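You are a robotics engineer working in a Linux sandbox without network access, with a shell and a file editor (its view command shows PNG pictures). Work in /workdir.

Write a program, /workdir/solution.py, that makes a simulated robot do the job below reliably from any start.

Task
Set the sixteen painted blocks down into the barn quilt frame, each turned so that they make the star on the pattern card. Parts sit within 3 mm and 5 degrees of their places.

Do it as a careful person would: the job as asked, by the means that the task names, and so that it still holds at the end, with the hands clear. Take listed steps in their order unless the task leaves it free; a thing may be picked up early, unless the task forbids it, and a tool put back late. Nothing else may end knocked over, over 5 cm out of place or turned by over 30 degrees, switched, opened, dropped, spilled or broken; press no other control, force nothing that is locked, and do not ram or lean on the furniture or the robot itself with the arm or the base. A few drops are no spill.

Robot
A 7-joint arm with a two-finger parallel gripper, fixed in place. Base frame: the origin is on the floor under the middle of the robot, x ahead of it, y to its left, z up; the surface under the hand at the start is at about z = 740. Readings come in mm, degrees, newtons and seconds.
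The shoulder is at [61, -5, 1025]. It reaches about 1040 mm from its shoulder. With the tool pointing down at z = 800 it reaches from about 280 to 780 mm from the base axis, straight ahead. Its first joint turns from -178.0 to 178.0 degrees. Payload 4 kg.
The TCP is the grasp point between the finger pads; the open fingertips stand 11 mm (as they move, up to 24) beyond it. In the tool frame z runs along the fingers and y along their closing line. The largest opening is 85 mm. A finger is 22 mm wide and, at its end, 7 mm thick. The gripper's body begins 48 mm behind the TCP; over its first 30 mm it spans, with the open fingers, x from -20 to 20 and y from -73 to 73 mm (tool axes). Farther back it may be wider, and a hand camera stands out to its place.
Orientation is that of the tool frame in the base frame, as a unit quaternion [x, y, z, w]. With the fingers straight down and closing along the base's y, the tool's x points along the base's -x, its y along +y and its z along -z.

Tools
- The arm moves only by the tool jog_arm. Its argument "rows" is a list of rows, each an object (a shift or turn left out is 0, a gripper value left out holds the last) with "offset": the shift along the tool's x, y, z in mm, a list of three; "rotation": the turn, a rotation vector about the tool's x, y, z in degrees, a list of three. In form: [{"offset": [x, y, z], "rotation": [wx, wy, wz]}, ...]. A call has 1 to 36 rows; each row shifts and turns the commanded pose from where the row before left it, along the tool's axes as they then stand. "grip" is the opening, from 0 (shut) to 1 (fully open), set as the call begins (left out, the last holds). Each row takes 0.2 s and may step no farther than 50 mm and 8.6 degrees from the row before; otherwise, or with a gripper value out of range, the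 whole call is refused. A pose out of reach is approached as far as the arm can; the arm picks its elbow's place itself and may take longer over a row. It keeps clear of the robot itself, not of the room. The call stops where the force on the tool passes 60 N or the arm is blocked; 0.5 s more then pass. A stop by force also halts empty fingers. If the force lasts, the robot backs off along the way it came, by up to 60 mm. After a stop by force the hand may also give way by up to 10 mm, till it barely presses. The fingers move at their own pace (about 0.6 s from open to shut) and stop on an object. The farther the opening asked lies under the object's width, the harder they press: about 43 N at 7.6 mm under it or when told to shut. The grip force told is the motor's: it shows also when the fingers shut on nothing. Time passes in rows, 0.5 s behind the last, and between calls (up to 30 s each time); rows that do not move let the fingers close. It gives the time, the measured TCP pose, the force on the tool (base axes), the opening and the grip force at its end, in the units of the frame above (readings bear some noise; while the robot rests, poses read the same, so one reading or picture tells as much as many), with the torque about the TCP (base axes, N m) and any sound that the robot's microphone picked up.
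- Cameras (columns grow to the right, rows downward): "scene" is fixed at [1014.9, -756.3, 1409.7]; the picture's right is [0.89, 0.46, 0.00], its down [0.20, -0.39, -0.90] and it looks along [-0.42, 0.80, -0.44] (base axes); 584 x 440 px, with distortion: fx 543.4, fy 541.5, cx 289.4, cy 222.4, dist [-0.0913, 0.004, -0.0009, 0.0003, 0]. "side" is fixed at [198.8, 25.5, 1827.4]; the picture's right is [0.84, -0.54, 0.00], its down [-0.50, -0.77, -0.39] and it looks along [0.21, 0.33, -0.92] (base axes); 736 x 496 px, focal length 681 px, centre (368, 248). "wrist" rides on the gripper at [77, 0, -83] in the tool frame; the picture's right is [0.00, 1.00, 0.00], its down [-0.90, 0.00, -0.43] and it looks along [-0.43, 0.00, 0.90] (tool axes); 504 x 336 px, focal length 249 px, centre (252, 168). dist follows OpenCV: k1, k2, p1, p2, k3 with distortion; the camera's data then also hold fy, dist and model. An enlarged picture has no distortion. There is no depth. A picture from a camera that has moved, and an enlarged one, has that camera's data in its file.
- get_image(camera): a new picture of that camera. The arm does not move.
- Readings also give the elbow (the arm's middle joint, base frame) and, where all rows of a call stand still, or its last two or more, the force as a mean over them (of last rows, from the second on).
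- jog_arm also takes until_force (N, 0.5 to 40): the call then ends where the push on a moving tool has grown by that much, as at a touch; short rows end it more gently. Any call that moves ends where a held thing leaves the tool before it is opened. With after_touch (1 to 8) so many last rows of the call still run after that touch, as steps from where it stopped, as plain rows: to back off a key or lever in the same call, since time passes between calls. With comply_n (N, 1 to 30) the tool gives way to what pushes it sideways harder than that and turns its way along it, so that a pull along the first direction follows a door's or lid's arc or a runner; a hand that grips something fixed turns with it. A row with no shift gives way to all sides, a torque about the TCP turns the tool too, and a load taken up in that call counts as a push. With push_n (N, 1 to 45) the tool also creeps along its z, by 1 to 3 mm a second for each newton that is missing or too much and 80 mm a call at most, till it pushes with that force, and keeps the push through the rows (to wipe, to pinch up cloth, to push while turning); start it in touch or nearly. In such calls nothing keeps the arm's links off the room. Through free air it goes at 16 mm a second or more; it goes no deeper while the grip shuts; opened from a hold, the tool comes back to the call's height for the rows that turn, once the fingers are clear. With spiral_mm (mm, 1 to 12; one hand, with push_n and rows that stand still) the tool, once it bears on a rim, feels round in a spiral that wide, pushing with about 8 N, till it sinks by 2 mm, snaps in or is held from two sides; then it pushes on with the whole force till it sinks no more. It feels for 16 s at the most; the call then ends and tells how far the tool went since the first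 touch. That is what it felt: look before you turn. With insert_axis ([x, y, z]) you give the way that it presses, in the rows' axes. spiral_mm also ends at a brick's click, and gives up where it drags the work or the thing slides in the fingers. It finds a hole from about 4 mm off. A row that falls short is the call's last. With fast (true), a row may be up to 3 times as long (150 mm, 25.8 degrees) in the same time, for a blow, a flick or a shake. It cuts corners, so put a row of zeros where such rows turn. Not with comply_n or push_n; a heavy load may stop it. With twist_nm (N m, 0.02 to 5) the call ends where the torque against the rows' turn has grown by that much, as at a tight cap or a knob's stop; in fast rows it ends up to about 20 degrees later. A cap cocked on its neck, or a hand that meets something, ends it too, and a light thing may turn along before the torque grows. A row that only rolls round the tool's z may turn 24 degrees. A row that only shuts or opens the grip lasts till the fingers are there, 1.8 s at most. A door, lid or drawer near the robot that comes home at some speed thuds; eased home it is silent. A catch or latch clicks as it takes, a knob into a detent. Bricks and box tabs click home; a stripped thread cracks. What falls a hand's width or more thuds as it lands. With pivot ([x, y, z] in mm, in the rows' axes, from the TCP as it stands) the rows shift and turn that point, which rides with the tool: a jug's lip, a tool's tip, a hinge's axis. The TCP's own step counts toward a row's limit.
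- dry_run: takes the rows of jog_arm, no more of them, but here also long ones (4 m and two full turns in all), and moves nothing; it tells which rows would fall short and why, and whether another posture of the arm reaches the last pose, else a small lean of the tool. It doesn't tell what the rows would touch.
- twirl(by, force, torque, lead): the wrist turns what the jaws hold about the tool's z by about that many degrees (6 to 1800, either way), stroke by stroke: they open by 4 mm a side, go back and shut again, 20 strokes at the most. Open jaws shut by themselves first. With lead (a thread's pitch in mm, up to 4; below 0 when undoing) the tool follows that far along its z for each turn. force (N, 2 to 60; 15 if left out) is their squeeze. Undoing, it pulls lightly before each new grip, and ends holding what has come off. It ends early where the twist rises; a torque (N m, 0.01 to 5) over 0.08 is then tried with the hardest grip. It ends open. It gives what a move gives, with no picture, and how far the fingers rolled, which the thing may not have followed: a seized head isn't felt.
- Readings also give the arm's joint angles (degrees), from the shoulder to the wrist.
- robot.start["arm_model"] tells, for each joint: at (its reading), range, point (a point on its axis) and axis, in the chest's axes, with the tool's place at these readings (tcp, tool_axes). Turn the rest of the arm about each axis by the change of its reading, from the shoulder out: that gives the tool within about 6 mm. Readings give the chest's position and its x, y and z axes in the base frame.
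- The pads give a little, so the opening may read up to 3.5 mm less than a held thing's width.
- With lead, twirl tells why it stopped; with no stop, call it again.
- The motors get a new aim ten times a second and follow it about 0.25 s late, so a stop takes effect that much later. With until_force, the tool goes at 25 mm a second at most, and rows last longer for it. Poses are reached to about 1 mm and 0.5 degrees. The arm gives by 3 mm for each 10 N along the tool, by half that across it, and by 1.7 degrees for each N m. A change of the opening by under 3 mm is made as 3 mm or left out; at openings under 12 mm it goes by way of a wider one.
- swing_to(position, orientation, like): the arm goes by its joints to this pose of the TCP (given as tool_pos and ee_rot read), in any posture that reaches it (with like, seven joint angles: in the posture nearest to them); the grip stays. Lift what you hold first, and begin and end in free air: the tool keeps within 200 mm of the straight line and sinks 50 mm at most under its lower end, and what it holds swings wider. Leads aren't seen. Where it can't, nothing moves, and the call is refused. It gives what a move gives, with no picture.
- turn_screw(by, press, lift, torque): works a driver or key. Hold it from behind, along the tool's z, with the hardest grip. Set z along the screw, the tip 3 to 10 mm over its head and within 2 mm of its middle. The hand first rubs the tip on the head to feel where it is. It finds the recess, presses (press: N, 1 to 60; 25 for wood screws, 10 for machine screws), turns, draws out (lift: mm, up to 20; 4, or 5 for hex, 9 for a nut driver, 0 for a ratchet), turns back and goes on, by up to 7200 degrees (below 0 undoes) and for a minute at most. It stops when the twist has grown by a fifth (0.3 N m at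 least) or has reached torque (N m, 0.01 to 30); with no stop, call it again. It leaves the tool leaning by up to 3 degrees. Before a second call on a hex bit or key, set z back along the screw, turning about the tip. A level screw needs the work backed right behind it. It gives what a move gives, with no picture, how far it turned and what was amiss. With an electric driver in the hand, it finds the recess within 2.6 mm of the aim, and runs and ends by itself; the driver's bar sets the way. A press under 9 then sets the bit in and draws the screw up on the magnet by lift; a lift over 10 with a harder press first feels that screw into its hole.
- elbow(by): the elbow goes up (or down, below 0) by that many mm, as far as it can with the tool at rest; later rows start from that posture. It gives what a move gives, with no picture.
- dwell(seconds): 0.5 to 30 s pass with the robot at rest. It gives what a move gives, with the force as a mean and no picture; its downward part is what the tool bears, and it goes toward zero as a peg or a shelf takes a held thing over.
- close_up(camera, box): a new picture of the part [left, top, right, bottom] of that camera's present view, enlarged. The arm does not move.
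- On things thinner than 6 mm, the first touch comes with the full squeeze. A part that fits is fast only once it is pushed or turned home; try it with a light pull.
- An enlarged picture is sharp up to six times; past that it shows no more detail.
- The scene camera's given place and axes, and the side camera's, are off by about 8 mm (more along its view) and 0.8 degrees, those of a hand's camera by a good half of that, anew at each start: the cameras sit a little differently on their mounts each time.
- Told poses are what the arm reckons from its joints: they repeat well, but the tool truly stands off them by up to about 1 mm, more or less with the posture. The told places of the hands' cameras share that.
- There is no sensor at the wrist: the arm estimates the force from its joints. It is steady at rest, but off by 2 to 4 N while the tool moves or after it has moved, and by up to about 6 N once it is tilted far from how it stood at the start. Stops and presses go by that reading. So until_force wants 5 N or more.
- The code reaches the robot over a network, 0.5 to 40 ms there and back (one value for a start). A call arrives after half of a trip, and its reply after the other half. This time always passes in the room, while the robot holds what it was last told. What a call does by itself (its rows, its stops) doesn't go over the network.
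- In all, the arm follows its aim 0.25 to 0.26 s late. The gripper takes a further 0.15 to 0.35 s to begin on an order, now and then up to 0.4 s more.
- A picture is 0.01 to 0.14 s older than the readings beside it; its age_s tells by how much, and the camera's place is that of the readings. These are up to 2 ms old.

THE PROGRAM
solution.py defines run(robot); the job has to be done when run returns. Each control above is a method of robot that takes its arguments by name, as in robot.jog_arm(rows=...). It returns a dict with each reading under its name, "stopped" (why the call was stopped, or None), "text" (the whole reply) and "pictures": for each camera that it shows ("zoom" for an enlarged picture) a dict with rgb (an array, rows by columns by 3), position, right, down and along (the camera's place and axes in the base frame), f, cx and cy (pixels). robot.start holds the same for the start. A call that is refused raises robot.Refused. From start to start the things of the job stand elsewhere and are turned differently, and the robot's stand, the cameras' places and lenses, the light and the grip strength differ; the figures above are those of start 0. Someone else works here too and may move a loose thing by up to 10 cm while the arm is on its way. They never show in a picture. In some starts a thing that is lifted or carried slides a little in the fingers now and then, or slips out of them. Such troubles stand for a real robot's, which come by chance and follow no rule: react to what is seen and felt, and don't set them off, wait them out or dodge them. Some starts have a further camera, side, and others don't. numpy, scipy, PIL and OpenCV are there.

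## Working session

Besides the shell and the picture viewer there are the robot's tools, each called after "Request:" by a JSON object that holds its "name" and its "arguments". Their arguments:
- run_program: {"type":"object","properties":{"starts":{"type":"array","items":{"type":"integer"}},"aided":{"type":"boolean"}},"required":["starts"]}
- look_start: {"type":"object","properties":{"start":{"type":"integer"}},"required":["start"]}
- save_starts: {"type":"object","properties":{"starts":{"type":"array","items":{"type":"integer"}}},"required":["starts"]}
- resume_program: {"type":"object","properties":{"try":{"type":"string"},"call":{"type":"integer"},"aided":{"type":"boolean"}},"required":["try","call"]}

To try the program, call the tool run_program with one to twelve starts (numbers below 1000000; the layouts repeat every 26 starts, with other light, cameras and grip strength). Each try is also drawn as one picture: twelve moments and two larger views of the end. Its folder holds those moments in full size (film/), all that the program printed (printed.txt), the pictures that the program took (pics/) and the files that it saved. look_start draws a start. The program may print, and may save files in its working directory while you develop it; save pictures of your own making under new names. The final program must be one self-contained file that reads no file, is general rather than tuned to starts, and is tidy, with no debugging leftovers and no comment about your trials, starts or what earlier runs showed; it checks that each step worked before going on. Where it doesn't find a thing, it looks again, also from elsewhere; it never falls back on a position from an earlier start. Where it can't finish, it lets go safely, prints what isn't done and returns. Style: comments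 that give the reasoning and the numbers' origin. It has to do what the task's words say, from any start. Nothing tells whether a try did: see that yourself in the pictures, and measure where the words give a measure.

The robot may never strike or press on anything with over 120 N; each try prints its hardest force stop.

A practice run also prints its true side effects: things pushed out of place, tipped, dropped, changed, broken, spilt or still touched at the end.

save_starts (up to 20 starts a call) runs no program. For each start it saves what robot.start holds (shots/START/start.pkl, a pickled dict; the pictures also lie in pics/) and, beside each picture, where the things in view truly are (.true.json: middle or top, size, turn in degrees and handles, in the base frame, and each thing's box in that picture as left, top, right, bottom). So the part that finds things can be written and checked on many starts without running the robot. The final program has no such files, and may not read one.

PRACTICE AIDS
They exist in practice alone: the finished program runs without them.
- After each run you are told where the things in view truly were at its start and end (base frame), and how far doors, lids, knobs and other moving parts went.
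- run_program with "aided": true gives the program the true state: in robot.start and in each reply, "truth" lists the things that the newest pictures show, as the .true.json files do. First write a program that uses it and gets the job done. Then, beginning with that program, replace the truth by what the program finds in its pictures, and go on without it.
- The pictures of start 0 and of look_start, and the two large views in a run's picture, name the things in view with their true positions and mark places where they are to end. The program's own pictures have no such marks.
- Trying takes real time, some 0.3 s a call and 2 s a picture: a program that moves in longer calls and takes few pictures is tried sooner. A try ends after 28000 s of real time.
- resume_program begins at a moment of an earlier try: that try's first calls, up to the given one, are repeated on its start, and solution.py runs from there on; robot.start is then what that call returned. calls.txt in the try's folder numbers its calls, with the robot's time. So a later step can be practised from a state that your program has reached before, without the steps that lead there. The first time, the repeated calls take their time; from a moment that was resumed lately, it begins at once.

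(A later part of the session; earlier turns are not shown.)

```bash
cd /workdir && cat src/a_base.py src/b_vision.py
```

```text
"""Set sixteen painted blocks into the barn quilt frame so that they make the star on the pattern card.

The wrist camera does the measuring: it is calibrated on the frame's lattice, reads the pattern off the card and finds
the blocks. Each block is looked at from close by, gripped across two sides, seen in one picture with its pocket (so
that the camera's own errors cancel), lowered by feel and looked at again. Blocks that are too far off for an upright
grip, or that have tumbled, are first set down on a free spot of the table. Units are mm, degrees and newtons.
"""
import itertools
from collections import Counter, namedtuple

import cv2
import numpy as np
from scipy import ndimage
from scipy.optimize import least_squares
from scipy.spatial import ConvexHull
from scipy.spatial.transform import Rotation

# The table's height is given in the job's description; the parts' sizes are measured in calibrated wrist pictures.
TABLE_Z = 740.0
PITCH = 60.0                                # from pocket to pocket
POCKET = 47.0                               # a pocket's width: 0.5 mm of play on each side of a block
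POCKET_DEPTH = 7.0
FRAME_HALF = 138.0
LATTICE_H = 21.0                            # the lattice's top over the table
BLOCK_HALF = np.array([23.0, 23.0, 11.0])
BLOCK_WIDTH = 2 * BLOCK_HALF[0]
CHAMFER = 1.0
PAINTS = ("red", "green", "blue")           # a block's body; half of its top is cream, or yellow on blue
CELLS = list(itertools.product(range(4), range(4)))     # row (from the top of the picture), column (from its left)
UP = np.array([0.0, 0.0, 1.0])


# ---------------------------------------------------------------------------------------------------------- geometry

def heading(deg):
    return np.array([np.cos(np.radians(deg)), np.sin(np.radians(deg)), 0.0])


def bearing(v):
    return float(np.degrees(np.arctan2(v[1], v[0])))


def wrap(deg, period=360.0):
    return (deg + period / 2) % period - period / 2


def turn(rotvec):
    return Rotation.from_rotvec(rotvec, degrees=True).as_matrix()


def apart(a, b):
    """Distance as seen from above."""
    return float(np.hypot(a[0] - b[0], a[1] - b[1]))


def at_height(p, z):
    return np.array([p[0], p[1], z])


def lattice_points(x, y, z):
    """All combinations of the given coordinates, such as the corners of a box."""
    return np.array(list(itertools.product(x, y, z)), float)


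def level_grid(centre, radius, z, step):
    g = np.arange(-radius, radius + step / 2, step)
    x, y = np.meshgrid(centre[0] + g, centre[1] + g)
    return np.stack([x, y, np.full_like(x, z)], -1)


def cell_centre(cell):
    """In the axes of the frame or the card: x to the top of the picture, y to its left."""
    return np.array([(1.5 - cell[0]) * PITCH, (1.5 - cell[1]) * PITCH, 0.0])


class Place:
    """A rigid pose. Calling it takes points from its own axes to the outer ones; a * b chains two."""

    def __init__(self, R, p):
        self.R, self.p = np.array(R, float), np.array(p, float)

    @staticmethod
    def level(p, yaw):
        return Place(turn([0, 0, yaw]), p)

    def __call__(self, points):
        return np.asarray(points, float) @ self.R.T + self.p

    def local(self, points):
        return (np.asarray(points, float) - self.p) @ self.R

    def __mul__(self, other):
        return Place(self.R @ other.R, self(other.p))

    def inverse(self):
        return Place(self.R.T, -self.R.T @ self.p)

    def shifted(self, by):
        return Place(self.R, self.p + by)

    def nudged(self, delta, axes=np.eye(3)):
        """Shifted by delta[:3] and turned about its own origin by delta[3:], both along the given axes."""
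        return Place(turn(axes @ delta[3:]) @ self.R, self.p + axes @ delta[:3])

    def gap(self, other):
        """The distance and the angle to another place."""
        angle = Rotation.from_matrix(self.R.T @ other.R).magnitude()
        return float(np.linalg.norm(self.p - other.p)), float(np.degrees(angle))

    @property
    def yaw(self):
        return bearing(self.R[:, 0])

    @property
    def tilt(self):
        return float(np.degrees(np.arccos(np.clip(self.R[2, 2], -1, 1))))


# A block's own z stands on its painted face, and the light half of that face is where x + y > 0.
Block = namedtuple("Block", "paint place")
BLOCK_CORNERS = np.vstack([lattice_points(*[(-h, h) for h in BLOCK_HALF - CHAMFER + CHAMFER * e]) for e in np.eye(3)])


def underside(block):
    """The height of the lowest corner of a block at that place."""
    return float(block(BLOCK_CORNERS)[:, 2].min())


# --------------------------------------------------------------------------------------------------------------- arm

# From robot.start["arm_model"]: the two long links, and the wrist's centre behind the TCP.
UPPER_ARM, FOREARM, WRIST_BACK = 420.0, 314.0, 309.0
# Shoulder to wrist's centre, and the wrist's bend: a little inside what the elbow (2..145) and joint 6 (117) allow.
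REACH = (255.0, 729.0)
WRIST_BEND = 112.0


def fingertip(opening):
    """How far the fingertips stand beyond the TCP. They swing on 57 mm links: 11 mm when open, 24 mm when shut."""
    return np.sqrt(57.0 ** 2 - (opening / 2 - 5) ** 2) - 32.0


def tool_at(position, yaw, lean=0.0):
    """The tool pointing down, its camera towards yaw; with lean > 0 the fingers point that way too."""
    return Place(turn([0, 0, yaw]) @ turn([0, -lean, 0]) @ np.diag([1.0, -1.0, -1.0]), position)


def to_place(q):
    return Place(turn([q[4], q[5], 0.0]) @ tool_at(q[:3], q[3]).R, q[:3])


def to_coordinates(tool, near_yaw):
    """Position, yaw and lean vector. Paths are straight in these, so the wrist never winds past its last stop."""
    axis = np.cross(-UP, tool.R[:, 2])
    sine = np.linalg.norm(axis)
    lean = axis * np.degrees(np.arctan2(sine, -tool.R[2, 2])) / max(sine, 1e-9)
    yaw = bearing(turn(-lean) @ tool.R[:, 0])
    return np.array([*tool.p, near_yaw + wrap(yaw - near_yaw), lean[0], lean[1]])


class Arm:
    """Moves to poses in the base frame. jog_arm's rows start from the commanded pose, so `aim` keeps track of it."""

    def __init__(self, robot):
        self.robot = robot
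        self.shoulder = np.add(robot.start["chest position"], [*robot.start["arm_model"]["point"][0][:2], 0.0])
        self.take_over(robot.start)

    def take_over(self, reply):
        """Go on from the measured pose, as the robot itself does after a stop."""
        self.reply = reply
        self.aim = to_coordinates(self.tool, self.azimuth(self.tool.p) + reply["joint angles"][6])

    @property
    def tool(self):
        return Place(Rotation.from_quat(self.reply["ee_rot"]).as_matrix(), self.reply["tool_pos"])

    @property
    def opening(self):
        return float(np.clip(self.reply["gripper_width"], 0, 85))

    def azimuth(self, p):
        return bearing(p - self.shoulder)

    def roll(self, tool):
        """The tool's yaw from "camera outwards", which is about what the last joint reads."""
        return wrap(to_coordinates(tool, 0)[3] - self.azimuth(tool.p))

    def stretch(self, tool):
        return float(np.linalg.norm(tool((0, 0, -WRIST_BACK)) - self.shoulder))

    def upright_posture(self, tool):
        """The joint angles for a pose with the elbow straight up, where the links are farthest from the room."""
        wrist = tool((0, 0, -WRIST_BACK)) - self.shoulder
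        d = np.clip(np.linalg.norm(wrist), *REACH)
        spread = np.arccos((UPPER_ARM ** 2 + d ** 2 - FOREARM ** 2) / (2 * UPPER_ARM * d))
        j2 = np.degrees(np.arctan2(np.hypot(*wrist[:2]), wrist[2]) - spread)
        j4 = np.degrees(np.arccos((d ** 2 - UPPER_ARM ** 2 - FOREARM ** 2) / (2 * UPPER_ARM * FOREARM)))
        forearm = turn([0, 0, bearing(wrist)]) @ turn([0, j2 + j4, 0])
        hand = forearm.T @ tool.R
        a, b, c = bearing(hand[:, 2]), Place(hand, tool.p).tilt, bearing((hand[2, 0], -hand[2, 1]))
        if abs(a) > 90:
            a, b, c = a + 180, -b, c + 180
        return np.array([bearing(wrist), j2, 0.0, j4, wrap(-a), b, wrap(-c)])

    def reaches(self, tool):
        return REACH[0] < self.stretch(tool) < REACH[1] and abs(self.upright_posture(tool)[5]) < WRIST_BEND

    def twisted(self):
        """Jogs let the elbow wander; far from upright, joints run into their limits."""
        return np.abs(self.reply["joint angles"] - self.upright_posture(self.tool))[[0, 2, 4]].max() > 50

    def swing(self, goal):
        """A move by the joints that ends in the upright posture; only for use high over the table."""
        try:
            self.take_over(self.robot.swing_to(position=goal.p.tolist(), like=self.upright_posture(goal).tolist(),
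                                               orientation=Rotation.from_matrix(goal.R).as_quat().tolist()))
        except self.robot.Refused:
            self.move(goal)

    def path(self, goals, step):
        """Coordinates from the present aim through the goals, within a row's limits of 50 mm and 8.6 degrees."""
        points = [self.aim]
        for goal in goals:
            a, b = points[-1], to_coordinates(goal, self.azimuth(goal.p))
            degrees = abs(b[3] - a[3]) + np.linalg.norm(b[4:] - a[4:])
            n = int(np.ceil(max(1, np.linalg.norm(b[:3] - a[:3]) / step, degrees / 8.4)))
            points += [a + (b - a) * (k + 1) / n for k in range(n)]
        return points

    def move(self, *goals, step=40.0, rest=0, opening=None, **options):
        """Go through the goals, step mm a row, then stand for `rest` rows. Tells whether the tool got there."""
        if opening is not None:
            options["grip"] = opening / 85
        points = self.path(goals + goals[-1:] * rest, step)
        for k in range(0, len(points) - 1, 36):
            part = [to_place(q) for q in points[k:k + 37]]
            steps = [a.inverse() * b for a, b in zip(part, part[1:])]
            rows = [{"offset": s.p.tolist(), "rotation": Rotation.from_matrix(s.R).as_rotvec(degrees=True).tolist()}
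                    for s in steps]
            self.reply = self.robot.jog_arm(rows=rows, **options)
            self.aim = points[k + len(rows)]
            miss = to_coordinates(self.tool, self.aim[3]) - self.aim
            short, in_free_air = np.abs(miss).max() > 5, "until_force" not in options
            if self.reply["stopped"] or (short and in_free_air):
                self.take_over(self.reply)
            elif in_free_air:
                # What is left is partly sag, which stays, and partly lag, which doesn't: so only part of it is booked.
                self.aim = self.aim + 0.4 * miss
            if self.reply["stopped"] or short:
                return False
        return True

    def trim(self, goal):
        """Poses are reached to about 1 mm; repeating the move brings that within a pocket's play."""
        for _ in range(3):
            if apart(self.tool.p, goal.p) < 0.4 and self.tool.gap(goal)[1] < 0.4:
                break
            self.move(goal, rest=2)

    def grip(self, opening):
        self.reply = self.robot.jog_arm(rows=[{}], grip=opening / 85)


# ---------------------------------------------------------------------------------------------------------- pictures

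def paint_share(rgb, paint):
    """0..1: how surely a colour is that paint. Ratios, so that light and shade don't matter.

    Wood is reddish too, but its green lies well above its blue, which the red paint's doesn't. The offsets are what
    grey, wood and cream reach with noise; 0.14 beyond them is below what the paints reach in shade.
    """
    r, g, b = np.moveaxis(rgb, -1, 0)
    if paint == "red":
        lead = (r - g - 1.2 * np.abs(g - b)) / (r + 25) - 0.08
    elif paint == "green":
        lead = 1.5 * (g - np.maximum(r, b)) / (g + 25) - 0.04
    else:
        lead = (b - np.maximum(r, g)) / (b + 25) - 0.04
    return np.clip(lead / 0.14, 0, 1)


def whiteness(rgb):
    """About 0.8 for white and cream, under 0.5 for wood and paint."""
    return (rgb.min(-1) + 1) / (rgb.max(-1) + 20)


def sample(image, uv):
    """An image's values between its pixels; 0 outside."""
    values = cv2.remap(image, np.asarray(uv, np.float32).reshape(len(uv), -1, 2), None, cv2.INTER_LINEAR)
    return values.reshape(uv.shape[:-1] + image.shape[2:])


def halved(mask):
    """A mask at half its resolution, with soft edges."""
    return cv2.resize(mask.astype(np.float32), None, fx=0.5, fy=0.5, interpolation=cv2.INTER_AREA)


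class View:
    """A picture with its camera. `open` is 0 where the fingers or the card hide the table."""

    def __init__(self, picture, gains=1.0):
        self.rgb = (picture["rgb"] * np.asarray(gains)).astype(np.float32)
        self.camera = Place(np.array([picture[k] for k in ("right", "down", "along")]).T, picture["position"])
        self.focal = np.array([picture["f"], picture.get("fy", picture["f"])])
        self.centre = np.array([picture["cx"], picture["cy"]]) - 0.5    # array indices count from a pixel's middle
        self.dist = picture.get("dist")
        self.open = np.ones(self.rgb.shape[:2], np.float32)
        self.tool = None

    def attach(self, tool, mount, opening):
        """For a wrist picture: use the calibrated mount, and blank the fingers (boxes that cover their outline)."""
        self.tool, self.camera = tool, tool * mount
        half, tip = opening / 2, fingertip(opening)
        for s in (1, -1):
            pad = lattice_points((-11.5, 11.5), (s * half, s * (half + 8)), (tip + 0.5, tip - 38))
            back = lattice_points((-8, 8), (s * (half + 8), s * (half + 13.5)), (tip - 6, tip - 44))
            inner_link = np.vstack([lattice_points((-20, 20), (s * half, s * (half + 13.5)), (tip - 38, tip - 46)),
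                                    lattice_points((-20, 20), (s * 5, s * 20), (-68,))])
            outer_link = np.vstack([lattice_points((-14, 14), (s * (half + 8), s * (half + 31)), (tip - 46,)),
                                    lattice_points((-14, 14), (s * 30, s * 75), (-62,))])
            for part in (pad, back, inner_link, outer_link):
                self.fill(self.open, tool(part), 0.0)
        return self

    def project(self, points, camera=None):
        c = (camera or self.camera).local(points)
        xy = c[..., :2] / np.maximum(c[..., 2:], 1e-3)
        if self.dist is not None:
            k1, k2, p1, p2, k3 = self.dist
            x, y = np.moveaxis(xy, -1, 0)
            r2 = np.minimum(x * x + y * y, 1.5)     # far outside the picture the polynomial would fold back into it
            k = 1 + k1 * r2 + k2 * r2 ** 2 + k3 * r2 ** 3
            xy = np.stack([x * k + 2 * p1 * x * y + p2 * (r2 + 2 * x * x),
                           y * k + p1 * (r2 + 2 * y * y) + 2 * p2 * x * y], -1)
        return np.clip(xy * self.focal + self.centre, -1e4, 1e4)

    def fill(self, image, points, value):
        """Paint the outline of a convex body into an image of the picture's size."""
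        ahead = points[self.camera.local(points)[:, 2] > 1]
        if len(ahead):
            cv2.fillConvexPoly(image, cv2.convexHull(np.round(self.project(ahead)).astype(np.int32)), value)
< truncated lines 343-379 >
...:, :-2]) * (0.6, 1.0, 0.4), axis=-1)
    inside = member(rgb)
    drop = np.clip(inside[:, 1:-7] - inside[:, 7:-1], 0, 1) * (seen[:, 1:-7] & seen[:, 7:-1])
    strength = slope[:, 3:-3] * drop
    rows, k = np.arange(len(uv)), strength.argmax(1)
    good = (strength[rows, k] > 5) & (drop[rows, k] > 0.35)     # 5 grey levels a pixel is above the grain
    near = k[:, None] + 3 + np.arange(-3, 4)
    weight = slope[rows[:, None], near]
    weight = np.maximum(weight - 0.5 * weight.max(1, keepdims=True), 0) + 1e-9
    shift = (weight * t[near + 1]).sum(1) / weight.sum(1)
    return good, uv + shift[:, None] * normal, normal


def misfit(view, place, matches, camera=None):
    points, uv, normal = matches
    return np.sum((view.project(place(points), camera) - uv) * normal, 1)


# share: the part of the edges in open view that lie within a pixel of the model. Shaded and pale edges go unfound,
# so a right fit has 0.5 to 0.9 and a wrong one under 0.35.
Fit = namedtuple("Fit", "place matches share")


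def fit_place(view, start, edges, sigma, reaches, axes=np.eye(3)):
    """Fit a model's edges to the picture, in rounds of shrinking reach. sigma: how far `start` may be off."""
    delta, sigma = np.zeros(6), np.array(sigma, float)
    for reach in reaches:
        place = start.nudged(delta, axes)
        found, expected = [], 0
        for points, along, inward, member in edges(place):
            if len(points):
                good, uv, normal = find_edges(view, place(points), along @ place.R.T, inward @ place.R.T, member, reach)
                found.append((points[good], uv[good], normal[good]))
                expected += view.colours(place(points))[1].sum()
        matches = [np.concatenate(part) for part in zip(*found)]
        if not matches or len(matches[0]) < 12:
            return Fit(start, None, 0.0)

        def residuals(d):
            # Cauchy's loss, so that a few foreign edges don't pull.
            r = misfit(view, start.nudged(d, axes), matches) / max(0.4, reach / 4)
            return np.concatenate([0.6 * np.sign(r) * np.sqrt(np.log1p(r ** 2)), d / sigma])

        delta = least_squares(residuals, delta, method="lm", max_nfev=120).x
    place = start.nudged(delta, axes)
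    error = np.abs(misfit(view, place, matches))
    return Fit(place, [m[error < 1] for m in matches], np.sum(np.exp(-(error / 0.9) ** 2)) / max(expected, 1))


# --------------------------------------------------------------------------------------------------------- the frame

def lattice_edges():
    """Points on the frame's border and the pockets' rims, each with its edge's direction and the way onto the white."""
    edges = []
    for side in range(4):
        out, along = heading(90 * side), heading(90 * side + 90)
        edges += [(FRAME_HALF * out + s * along, along, -out) for s in np.linspace(-130, 130, 40)]
        edges += [(cell_centre(cell) + POCKET / 2 * out + s * along, along, out)
                  for cell in CELLS for s in np.linspace(-19, 19, 6)]
    return [np.array(part) for part in zip(*edges)]


LATTICE = lattice_edges()


def fit_frame(view, start, sigma, reaches, seated=(), hiding=()):
    """Fit the frame, with the blocks seated in it (in its axes) and others (in the base frame) that may hide it."""
    def white(rgb):
        return np.clip((whiteness(rgb) - 0.45) / 0.3, 0, 1) * np.clip((rgb[..., 1] - 18) / 22, 0, 1)

    def edges(frame):
        # Only edges whose wall faces away from the camera are crisp; at the others white meets shaded white.
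        points, along, inward = LATTICE
        keep = np.sum((frame.local(view.camera.p) - points) * inward, 1) > 0
        keep &= ~view.hidden(frame(points + inward), [frame * block.place for block in seated] + list(hiding), 0.3)
        # The rim of a filled pocket lies in deep shade, so its block's diagonal stands in for it.
        for paint, place in seated:
            keep &= np.abs(points - place.p)[:, :2].max(1) > PITCH / 2
            line = place([(s, -s, BLOCK_HALF[2]) for s in np.linspace(-15, 15, 6)])
            line = line[~view.hidden(frame(line), hiding)]
            across, to_paint = (np.tile(place.R @ v, (len(line), 1)) for v in ((1, -1, 0), (-1, -1, 0)))
            yield line, across, to_paint, lambda rgb: paint_share(rgb, paint)
        yield points[keep], along[keep], inward[keep], white

    return fit_place(view, start, edges, sigma, reaches)


def spot_frame(views, centre, radius, empty=True):
    """Correlate the lattice with the pictures as laid on its plane. Gives the score (0.4 up is real) and the place.

    Of a frame that isn't empty, only the border is used.
    """
    step = 4.0
    grid = level_grid(centre, radius, TABLE_Z + LATTICE_H, step)
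    whites = [np.where(seen, whiteness(rgb), 0.45).astype(np.float32)
              for rgb, seen in (view.colours(grid) for view in views)]
    fine = level_grid((0, 0), 221, 0, step / 2)     # holds the frame and a 17 mm strip of table at any turn
    best = (-np.inf, None)
    for yaw in range(0, 90, 3):
        u, v = np.abs(np.moveaxis(fine @ turn([0, 0, yaw]), -1, 0)[:2])
        edge = np.maximum(u, v)
        pocket = (edge < 2 * PITCH) & (np.maximum(abs(u % PITCH - PITCH / 2), abs(v % PITCH - PITCH / 2)) < POCKET / 2)
        window = (edge < FRAME_HALF + 17) & (empty | (edge > 2 * PITCH))
        lattice, window = halved((edge < FRAME_HALF) & ~pocket & window), halved(window)
        n = window.sum()
        template = lattice - window * lattice.sum() / n
        for white in whites:
            spread = cv2.filter2D(white ** 2, -1, window) - cv2.filter2D(white, -1, window) ** 2 / n
            spread = np.maximum(spread, 0) + 0.003 * n      # keeps plain surfaces from scoring by their grain
            score = cv2.filter2D(white, -1, template) / np.sqrt((template ** 2).sum() * spread)
            k = np.unravel_index(score.argmax(), score.shape)
            if score[k] > best[0]:
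                best = (float(score[k]), Place.level(grid[k], yaw))
    return best


def fit_mount(sightings, mount, frame):
    """Find the camera's seat on the hand and the frame's place that fit all views. Also gives the worst mean misfit."""
    def unpack(d):
        return mount.nudged(d[:6]), frame.nudged(np.array([*d[6:9], 0, 0, d[9]]))

    def residuals(d):
        # Each view counts alike, as its errors are mostly the arm's. The mount is off by some 5 mm and 0.5 degrees.
        m, f = unpack(d)
        pixels = [misfit(view, f, matches, view.tool * m) / np.sqrt(len(matches[0])) * 6 for view, matches in sightings]
        return np.concatenate(pixels + [d[:6] / (6, 6, 6, 0.7, 0.7, 0.7)])

    mount, frame = unpack(least_squares(residuals, np.zeros(10), method="lm").x)
    worst = max(np.abs(misfit(view, frame, matches, view.tool * mount)).mean() for view, matches in sightings)
    return mount, frame, worst


# -------------------------------------------------------------------------------------------------------- the blocks

FLAT = BLOCK_HALF[0] - CHAMFER
LIGHT_HALF = np.array([(1, -1, 0), (1, 1, 0), (-1, 1, 0)]) * FLAT + BLOCK_HALF[2] * UP
# Spots for telling the halves' colours, 3 mm or more inside their edges.
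LIGHT_SPOTS = np.array([p for p in lattice_points(*[np.linspace(-18, 18, 9)] * 2, BLOCK_HALF[2:]) if p[0] + p[1] > 4])
DARK_SPOTS = LIGHT_SPOTS * (-1, -1, 1)
SPOT_STEP = 2.5


def outline_points(corners):
    """Points along a polygon's sides, clear of its blurred corners, each with its side's direction."""
    points, along = [], []
    for a, b in zip(corners, np.roll(corners, -1, 0)):
        length = np.linalg.norm(b - a)
        for s in np.arange(4.0, length - 3.5, 2.5):
            points.append(a + (b - a) * s / length)
            along.append((b - a) / length)
    return np.array(points), np.array(along)


def fit_block(view, start, paint, sigma, reaches, others=(), axes=np.eye(3), lowest=-np.inf):
    """Fit a block by its outline and its light triangle, leaving out what is behind others or under `lowest`."""
    def edges(block):
        hull = cv2.convexHull(view.project(block(BLOCK_CORNERS)).astype(np.float32), returnPoints=False)[:, 0]
        shapes = [(BLOCK_CORNERS[hull], lambda c: paint_share(c, paint))]
        rgb, seen = view.colours(block(LIGHT_SPOTS))
        eye = block.local(view.camera.p) - BLOCK_HALF[2] * UP
        if seen.any() and eye[2] > 0.15 * np.linalg.norm(eye):
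            light = np.median(rgb[seen], 0)
            tolerance = (np.linalg.norm(light) + 1) / 2.2
            shapes.append((LIGHT_HALF, lambda c: np.clip(1.15 - np.linalg.norm(c - light, axis=-1) / tolerance, 0, 1)))
        for corners, member in shapes:
            points, along = outline_points(corners)
            keep = (block(points)[:, 2] > lowest) & ~view.hidden(block(points), others)
            yield points[keep], along[keep], corners.mean(0) - points[keep], member

    return fit_place(view, start, edges, sigma, reaches, axes)


def face_score(view, block, paint, others=()):
    """0..1: how well the top at that place shows one half in the paint and the other evenly cream or yellow."""
    halves = []
    for spots in (DARK_SPOTS, LIGHT_SPOTS):
        rgb, seen = view.colours(block(spots))
        seen &= ~view.hidden(block(spots), others)
        if seen.mean() < 0.7:
            return 0.0
        halves.append(rgb[seen])
    dark, light = halves
    level = np.median(light[:, 1])
    if level < 1.15 * np.median(dark[:, 1]):
        return 0.0
    good = (np.abs(light[:, 1] - level) < 0.25 * level) & (paint_share(light, paint) < 0.3)
    good &= (whiteness(light) < 0.62) == (paint == "blue")
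    return float(min((paint_share(dark, paint) > 0.2).mean(), good.mean()))


def spot_blocks(view, grid):
    """Rough places of face-up blocks whose tops lie in the grid: a painted triangle next to a bright unpainted one."""
    rgb, seen = view.colours(grid)
    fine = level_grid((0, 0), 33.2, 0, SPOT_STEP / 2)       # holds a top at any turn
    bright = np.log(rgb[..., 1] + 10) * seen
    yaws = np.arange(0, 360, 10)
    halves = []
    for yaw in yaws:
        u, v = np.moveaxis(fine @ turn([0, 0, yaw]), -1, 0)[:2]
        half = halved((np.maximum(abs(u), abs(v)) < FLAT) & (u + v > 0))
        halves.append(half / half.sum())
    glow = np.array([cv2.filter2D(bright, -1, half) for half in halves])
    spotted = []
    for paint in PAINTS:
        share = paint_share(rgb, paint) * seen
        cover = np.array([cv2.filter2D(share, -1, half) for half in halves])
        opposite = np.roll(cover, len(yaws) // 2, 0)
        score = np.where((opposite > 0.45) & (cover < 0.3), 0.7 * (opposite - cover) + glow, 0)
        best = score.max(0)
        for k in zip(*np.nonzero((best == ndimage.maximum_filter(best, 9)) & (best > 4.5))):
            place = Place.level(grid[k] - BLOCK_HALF[2] * UP, yaws[score[:, k[0], k[1]].argmax()])
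            spotted.append((best[k], Block(paint, place)))
    return [block for _, block in sorted(spotted, key=lambda s: -s[0])]


def skin_patches():
    """Patches of about 7.5 mm square all over a block: middles, normals, and how much of each is light."""
    patches = []
    for axis, sign in itertools.product(range(3), (1, -1)):
        ticks = [(np.arange(n) + 0.5) / n * 2 * half - half for n, half in zip((6, 6, 3), BLOCK_HALF)]
        ticks[axis] = [sign * BLOCK_HALF[axis]]
        patches += [(p, sign * np.eye(3)[axis], np.heaviside(round(p[0] + p[1]), 0.5) * (p[2] == BLOCK_HALF[2]))
                    for p in lattice_points(*ticks)]
    return [np.array(part) for part in zip(*patches)]


SKIN = skin_patches()
PATCH_AREA = 7.5 ** 2
# The eight turns that leave a block's shape as it is and only move its light triangle.
SAME_SHAPE = Rotation.from_euler("xz", list(itertools.product((0, 180), (0, 90, 180, 270))), degrees=True)


def stray_paint(view, paint, known):
    """Per pixel, what a further block would explain (+1) or contradict (-1), with its paint and with its light half."""
    expected = np.zeros_like(view.open)
    for block in sorted(known, key=lambda block: -np.linalg.norm(block.place.p - view.camera.p)):
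        view.fill(expected, block.place(1.08 * BLOCK_CORNERS), float(block.paint == paint))     # 2 mm to spare
        if block.place.local(view.camera.p)[2] > BLOCK_HALF[2]:
            view.fill(expected, block.place(LIGHT_SPOTS), 0.0)
    seen = (2 * paint_share(view.rgb, paint) - 1) * view.open
    return np.dstack([seen * (1 - expected), -seen * expected]).astype(np.float32)


def stray_spots(view, stray, grid):
    """Points of a 5 mm grid where stray paint makes a blob of a block's size: dense over 25 mm, sparse over 125 mm."""
    share = np.maximum(sample(stray, view.project(grid))[..., 0], 0)
    core, around = cv2.blur(share, (5, 5)), cv2.blur(share, (25, 25))
    labels, count = ndimage.label((core > 0.4) & (around < 0.3))
    return [grid[labels == k + 1].mean(0) for k in range(count)]


def fit_tumbled(views, strays, centre, radius):
    """The place, at any tilt, where a block best explains the stray paint of all views; also the mm2 explained.

    Random places round the likeliest point are bred from their best for a dozen rounds, with ever smaller changes.
    """
    grid = np.vstack([level_grid(centre, radius, TABLE_Z + h, 5) for h in (11, 23, 35, 47)])
    heat = sum(sample(cv2.GaussianBlur(stray[..., 0], (0, 0), 8), view.project(grid))
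               for view, stray in zip(views, strays))
    seed = grid[np.unravel_index(heat.argmax(), heat.shape)]
    strays = [cv2.GaussianBlur(stray, (0, 0), 2.5) for stray in strays]     # bridges the gaps between the patches
    middles, normals, light = SKIN
    chance = np.random.default_rng(0)
    turns, centres = Rotation.from_quat(chance.normal(size=(4000, 4))), chance.normal(seed, 6, (4000, 3))
    for spread in np.geomspace(14, 0.7, 12):
        R = turns.as_matrix()
        centres[:, 2] = np.maximum(centres[:, 2], TABLE_Z + np.abs(R[:, 2]) @ BLOCK_HALF)
        points, facing = middles @ R.transpose(0, 2, 1) + centres[:, None], normals @ R.transpose(0, 2, 1)
        gain = 0
        for view, stray in zip(views, strays):
            eye = view.camera.p - points
            size = np.maximum((facing * eye).sum(-1), 0) / np.linalg.norm(eye, axis=-1) ** 3
            worth = (sample(stray, view.project(points)) * np.c_[1 - light, light]).sum(-1)
            gain += (size * worth).sum(1) * PATCH_AREA * np.sum((view.camera.p - seed) ** 2) / len(views)
        order = np.argsort(-gain)
        best = Place(R[order[0]], centres[order[0]]), float(gain[order[0]])
        parents = chance.choice(order[:40], 1000)
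        swaps = SAME_SHAPE[chance.integers(8, size=1000) * (chance.random(1000) < 0.3)]
        turns = Rotation.from_rotvec(chance.normal(0, spread, (1000, 3)), degrees=True) * turns[parents] * swaps
        centres = chance.normal(centres[parents], spread / 3)
    return best
```

```bash
cd /workdir && cat src/d_plan.py
```

```text
# ---------------------------------------------------------------------------------------------------------- planning

# The card's board from the middle of its print (the title is on the left), and the plate that it stands on behind.
CARD_X, CARD_Y = (-150.0, 150.0), (-150.0, 275.0)
CARD_PLATE = 150.0
CARD_MARGIN = 8.0                           # its place is read to about 3 mm across the view and twice that along it
SEAT_H = BLOCK_HALF[2] - POCKET_DEPTH       # a seated block's middle over the lattice
TRAVEL_Z = TABLE_Z + LATTICE_H + SEAT_H + BLOCK_HALF[2] + 14    # loads pass low, just clear of the seated blocks
LOOK_BACK = 70.0                            # from here a block about to be gripped shows whole, past the fingers
MOUNT = Place(np.array([(0, 1, 0), (-0.9026, 0, -0.4305), (-0.4305, 0, 0.9026)]).T, (77, 0, -83))   # the camera's
LEANS = np.arange(-30, 61, 2)               # beyond these the camera or the hand's back comes down to the table


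def hand_spheres(opening):
    """Spheres (x, y, z, radius; tool axes) that fill the hand, from its given sizes and its outline in pictures."""
    half, tip = opening / 2, fingertip(opening)
    pads = lattice_points((-7.5, -2.5, 2.5, 7.5), (-half - 3.5, half + 3.5), (tip - 3.5, tip - 11, tip - 19))
    parts = [(pads, 3.5),
             (lattice_points((0,), (-half - 6.5, half + 6.5), (tip - 14, tip - 24, tip - 34)), 6.5),    # their backs
             (lattice_points((0,), (-half - 12, half + 12), (tip - 56,)), 22),                          # links
             (lattice_points((0,), (-52, -20, 20, 52), (-70, -95)), 24),                                # body
             ([(-42, 0, -104), (-42, 0, -125)], 16),                                                    # its back
             ([(80, 0, -88)], 22),                                                                      # camera
             ([(60, -30, -150), (60, 30, -150)], 28),                                                   # its bracket
             (lattice_points((0,), (0,), (-130, -175, -220, -265, -310)), 50)]                          # wrist
    return np.vstack([np.c_[centres, np.full(len(centres), radius)] for centres, radius in parts])


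BLOCK_SPHERES = np.c_[lattice_points((-18, 0, 18), (-18, 0, 18), (-5, 5)), np.full(18, 6.5)]


def spheres_at(place, spheres):
    return np.c_[place(spheres[:, :3]), spheres[:, 3]]


def clearance(spheres, boxes):
    """The least gap from the spheres to the table and to boxes, each given as its place and half sizes."""
    least = np.min(spheres[:, 2] - spheres[:, 3]) - TABLE_Z
    for place, half in boxes:
        outside = np.abs(place.local(spheres[:, :3])) - half
        distance = np.linalg.norm(np.maximum(outside, 0), axis=1) + np.minimum(outside.max(1), 0)
        least = min(least, np.min(distance - spheres[:, 3]))
    return float(least)


def beyond(sides, points):
    """How far points lie outside a convex outline, as seen from above."""
    return (points[:, :2] @ sides[:, :2].T + sides[:, 2]).max(1)


def grip_on(side, lean, below, up):
    """The tool in a block's axes: pinching over its middle, the pads' lowest corner `below` mm under that middle."""
    tool = tool_at((0, 0, 0), side, lean)
    pads = tool(lattice_points((-11, 11), (0,), (fingertip(BLOCK_WIDTH),)))
    pinch = pads.mean(0) - 6 * tool.R[:, 2]
    return tool.shifted(up * (np.max((pinch - pads) @ up) - below) - pinch)


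def pocket_grips(block):
    """Grips that can go into a pocket: the fingertips stay over the lattice, and slim enough between neighbours."""
    if block.tilt > 35:
        return []
    return [grip_on(side, lean, lean ** 2 / 200, UP) for side in range(0, 360, 90) for lean in (0, 6, -6, 12, -12, 18)]


def moving_grips(block):
    """Deeper grips at any lean, each after its cost, for a block that is only to be set down again.

    One that lies flat may also be taken askew, or 13 mm nearer its end, which gains reach and room beside the card.
    """
    up = block.R[2]
    if abs(up[2]) < 0.98:
        return [(1.0 * (below < 0), grip_on(side, lean, below, up))
                for side, lean, below in itertools.product(range(0, 360, 90), range(-180, 180, 6), (7, -2))]
    return [(abs(wrap(side, 90)) / 3 + short / 4,
             grip_on(side, lean + 180 * (up[2] < 0), 7, up).shifted(-short * np.sign(up[2]) * heading(side)))
            for side, lean, short in itertools.product(range(0, 360, 5), LEANS[::3], (0, 13))
            if abs(wrap(side, 90)) <= 30]


def set_down(grip):
    """The lean at which a block so held is best set on the table, after the cost of what is then left to do.

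    A block of 46 by 22 mm falls on its face from any tilt under 64 degrees; it is let go at 40 at most. The hand's
    leans span 90 degrees, so one that lies face down is first stood on its edge, and laid face up with another grip.
    """
    ups = np.stack([np.sin(np.radians(LEANS)), 0 * LEANS, -np.cos(np.radians(LEANS))])      # in the tool's axes
    hand = hand_spheres(BLOCK_WIDTH)
    clear = (hand[:, :3] @ ups - hand[:, 3:]).min(0) > (grip.local(BLOCK_CORNERS) @ ups).min(0) + 1.5
    tilt = np.degrees(np.arccos(np.clip(grip.R[2] @ ups, -1, 1)))
    for turns_left, (rest, slack) in enumerate(((0, 40), (90, 10), (180, 40))):
        off = np.where(clear, np.abs(tilt - rest), np.inf)
        if off.min() <= slack:
            return 25 * turns_left + (off.min() / 15) ** 2, LEANS[off.argmin()]
    return np.inf, None


def backed_off(tool, by=LOOK_BACK):
    return tool.shifted(-by * tool.R[:, 2])


def lifted(tool, block):
    """The tool raised so that the block in it is at travelling height, or at least off what it lay on."""
    return tool.shifted(UP * max(TRAVEL_Z - underside(block), 14))


# direct: the block goes straight into a pocket. Costs only rank choices: 1 is as bad as 6 degrees of lean.
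Grasp = namedtuple("Grasp", "cost grip opening direct")
PARKING_COST = 12.0


class Scene:
    """What is known to stand where, and the choice of grips, places and ways among it."""

    def __init__(self, arm):
        self.arm = arm
        self.frame = self.card = None
        self.pattern = {}           # cell: the block that belongs there, in the frame's axes
        self.seated = set()         # cells seen to hold their block
        self.loose = []             # the other blocks that have been seen
        self.setbacks = []          # tool poses at which a pick came to nothing
        self.table_corners = self.table_sides = self.room_sides = None

    def outline_table(self):
        """Nothing shows the walls, so only the space over the things on the table, and towards the robot, is trusted."""
        foot = self.card(lattice_points(CARD_X[:1], CARD_Y, (0,)))
        frame = self.frame(lattice_points(*[(-FRAME_HALF, FRAME_HALF)] * 2, (0,)))
        known = np.vstack([foot, frame, *(block.place.p for block in self.loose)])[:, :2]
        table = ConvexHull(known)
        self.table_corners, self.table_sides = known[table.vertices], table.equations
        self.room_sides = ConvexHull(np.vstack([known, self.arm.shoulder[:2]])).equations

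    def target(self, cell):
        return self.frame * self.pattern[cell].place

    def open_cells(self):
        return [cell for cell in CELLS if cell not in self.seated]

    def blocks(self):
        return [Block(self.pattern[cell].paint, self.target(cell)) for cell in self.seated] + self.loose

    def missing(self):
        """The paints of which fewer blocks are known than the pattern takes."""
        return list(Counter(b.paint for b in self.pattern.values()) - Counter(b.paint for b in self.blocks()))

    def neighbours(self, place):
        """The places of the blocks near enough to hide one that is there."""
        return [b.place for b in self.blocks() if 18 < np.linalg.norm(b.place.p - place.p) < 130]

    def over_frame(self, points, margin=0.0):
        return np.abs(self.frame.local(points)[..., :2]).max(-1) < FRAME_HALF + margin

    def card_boxes(self):
        middle, width = np.mean(CARD_Y), np.ptp(CARD_Y) / 2
        plate = Place.level(self.card((CARD_X[0], middle, 0)), self.card.yaw) * Place.level((CARD_PLATE / 2, 0, 0), 0)
        return [(Place(self.card.R, self.card((0, middle, 0))), np.array([CARD_X[1], width, 2]) + CARD_MARGIN),
                (plate, np.array([CARD_PLATE / 2, width, 4]) + CARD_MARGIN)]

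    def boxes(self, but=None, near=None):
        """The obstacles; of the blocks, only those that a hand at `near` can touch."""
        frame = (self.frame.shifted(-LATTICE_H / 2 * UP), np.array([FRAME_HALF, FRAME_HALF, LATTICE_H / 2]))
        blocks = [b.place for b in self.blocks() if b is not but and (near is None or apart(b.place.p, near) < 250)]
        return self.card_boxes() + [frame] + [(place, BLOCK_HALF) for place in blocks]

    def strain(self, tool):
        """The cost of a pose: it grows towards the stops of the last joint and of the elbow, and is endless past them."""
        roll, stretch = abs(self.arm.roll(tool)), self.arm.stretch(tool)
        if roll > 165 or not self.arm.reaches(tool):
            return np.inf
        return (roll / 100) ** 3 + max(0, stretch - 705) / 8 + max(0, 280 - stretch) / 10

    def overhang(self, spheres):
        """How far the hand stands out past the trusted space. Things stand 70 mm or more from walls; 50 are used."""
        return max(0.0, np.max(beyond(self.room_sides, spheres) + spheres[:, 3]) - 50)

    def assess(self, block, grip, direct):
        """A grasp with the widest opening that has room on the way in and out, or None."""
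        tool = block.place * grip
        lean, top = 180 - tool.tilt, lifted(tool, block.place)
        if lean > LEANS[-1] + 1 or abs(tool.R[2, 1]) > 0.6:     # the closing line at most 37 degrees off level
            return None
        cost = max(self.strain(stop) for stop in (tool, backed_off(tool), top))
        if cost == np.inf:
            return None
        cost += lean / 6 + 4 * sum(max(tool.gap(tried)) < 10 for tried in self.setbacks)
        boxes = self.boxes(block, block.place.p)
        width = 2 * BLOCK_HALF @ np.abs(grip.R[:, 1])
        # The narrowest opening is for the 14 mm between seated blocks, where the fingers' backs may brush them.
        for play, worry, needed in ((16, 0, 1.5), (10, 1, 1.5), (4, 4, -1.5)):
            hand = hand_spheres(width + play)
            stops = [backed_off(tool, back) for back in (0, 20, 45, LOOK_BACK)] + [top]
            swept = np.vstack([spheres_at(stop, hand) for stop in stops])
            room = clearance(swept, boxes)
            if room > needed:
                cost += worry + max(0, 4 - room) / 2 + (self.overhang(swept) / 7) ** 2
                return Grasp(cost, grip, width + play, direct)
        return None

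    def best_grasp(self, block):
        """The grasp that is cheapest together with where the block then goes, or None."""
        best = Grasp(np.inf, None, None, None)
        for grasp in filter(None, (self.assess(block, grip, True) for grip in pocket_grips(block.place))):
            if grasp.cost < best.cost:
                cost = grasp.cost + self.best_cell(block, grasp.grip)[0]
                best = grasp._replace(cost=cost) if cost < best.cost else best
        if best.cost > PARKING_COST:
            grasps = [grasp._replace(cost=grasp.cost + cost + PARKING_COST + set_down(grip)[0])
                      for cost, grip in moving_grips(block.place) if (grasp := self.assess(block, grip, False))]
            for grasp in sorted(grasps, key=lambda grasp: grasp.cost)[:8]:
                if grasp.cost < best.cost and self.parking_place(block, grasp.grip):
                    return grasp
        return best if best.grip else None

    def placing_cost(self, place, grip, but=None):
        tool = place * grip
        stops = (tool, lifted(tool, place), backed_off(tool))
        cost = max(self.strain(stop) for stop in stops)
        if cost == np.inf:
            return cost
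        swept = np.vstack([spheres_at(stop, hand_spheres(BLOCK_WIDTH)) for stop in stops])
        if self.overhang(swept) > 12 or clearance(swept, self.boxes(but, place.p)) < 0:
            return np.inf
        return cost

    def best_cell(self, block, grip):
        """The cost and the cell of the easiest pocket for a block so held; no loose block may lie over it."""
        def vacant(place):
            return all(clearance(spheres_at(other.place, BLOCK_SPHERES), [(place, BLOCK_HALF + (3, 3, 50))]) > -1
                       for other in self.loose if other is not block and apart(other.place.p, place.p) < 70)

        cells = [cell for cell in self.open_cells() if self.pattern[cell].paint == block.paint]
        return min([(self.placing_cost(self.target(cell), grip, block), cell) for cell in cells
                    if vacant(self.target(cell))], default=(np.inf, None))

    def parking_place(self, block, grip):
        """A place for a block so held: on known table, in easy reach, with room for open fingers all round it."""
        lean = set_down(grip)[1]
        if lean is None:
            return None
        spots = level_grid(self.frame.p, 500, TABLE_Z, 20).reshape(-1, 3)
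        good = (beyond(self.table_sides, spots) < 0) & ~self.over_frame(spots, 55)
        for place, half in self.card_boxes():
            good &= (np.abs(place.local(spots)) - half).max(1) > 70
        for other in self.blocks():
            good &= (other is block) | (np.linalg.norm((spots - other.place.p)[:, :2], axis=1) > 85)
        radius = np.linalg.norm((spots - self.arm.shoulder)[:, :2], axis=1)
        costs = 3 * np.maximum(abs(radius - 530) - 110, 0) + np.linalg.norm(spots - block.place.p, axis=1)
        for spot in spots[good][np.argsort(costs[good])][:100]:
            for roll in (0, 30, -30, 60, -60, 100, -100, 140, -140):
                place = Place(tool_at(spot, self.arm.azimuth(spot) + roll, lean).R @ grip.R.T, spot)
                place = place.shifted((TABLE_Z - underside(place)) * UP)
                if self.placing_cost(place, grip, block) < np.inf:
                    return place
        return None

    def lookouts(self, point):
        """Up to three easy poses that show a point on the table from 240 mm, from sides as different as can be."""
        options, chosen = [], []
        for roll, lean in itertools.product((0, 50, -50, 100, -100, 150, -150), range(-12, 61, 12)):
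            tool = backed_off(tool_at(at_height(point, TABLE_Z + 30), self.arm.azimuth(point) + roll, lean), 150)
            hand = spheres_at(tool, hand_spheres(85))
            cost = self.strain(tool) + (lean + 12) / 10 + self.overhang(hand)
            if cost < 25 and clearance(hand, self.boxes(near=point)) > 15:
                options.append((cost, tool))
        while options and len(chosen) < 3:
            merits = [min((apart(tool(MOUNT.p), other(MOUNT.p)) for other in chosen), default=0) - 10 * cost
                      for cost, tool in options]
            chosen.append(options.pop(int(np.argmax(merits)))[1])
        return chosen

    def route(self, goal, opening, held=None):
        """Poses to pass through to the goal, itself the last: straight if that is free, else by ever wider detours."""
        spheres = hand_spheres(opening)
        if held is not None:
            spheres = np.vstack([spheres, spheres_at(held, BLOCK_SPHERES)])
        boxes = self.boxes()

        def margins(tools):
            swept = np.vstack([spheres_at(tool, spheres) for tool in tools])
            stretch = np.array([self.arm.stretch(tool) for tool in tools])
            # A load stays over the table, in case it slips out.
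            overboard = 0 if held is None else beyond(self.table_sides, np.array([t(held.p) for t in tools])).max()
            return np.array([np.min(swept[:, 2] - swept[:, 3]) - TRAVEL_Z + 6, clearance(swept, boxes) - 5,
                             -self.overhang(swept), 10 - overboard, stretch.min() - REACH[0], REACH[1] - stretch.max()])

        allowed = np.minimum(margins([self.arm.tool, goal]), 0) - 3     # no way can be better than its two ends

        def free(goals):
            return np.all(margins([to_place(q) for q in self.arm.path(goals, 20)]) > allowed)

        if free([goal]):
            return [goal]
        a, b = self.arm.aim, to_coordinates(goal, self.arm.azimuth(goal.p))
        chance = np.random.default_rng(0)
        for spread in np.linspace(20, 260, 400):
            vias = []
            for share in np.sort(chance.random(1 if spread < 120 else 2)):
                q = a + (b - a) * share
                q[:3] += spread * chance.uniform((-1, -1, 0), (1, 1, 0.7))
                q[3:] = (a + (b - a) * np.clip(share + chance.normal(0, 0.3), 0, 1))[3:]
                vias.append(to_place(q))
            if all(self.strain(via) < np.inf for via in vias) and free(vias + [goal]):
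                return vias + [goal]
        return None
```

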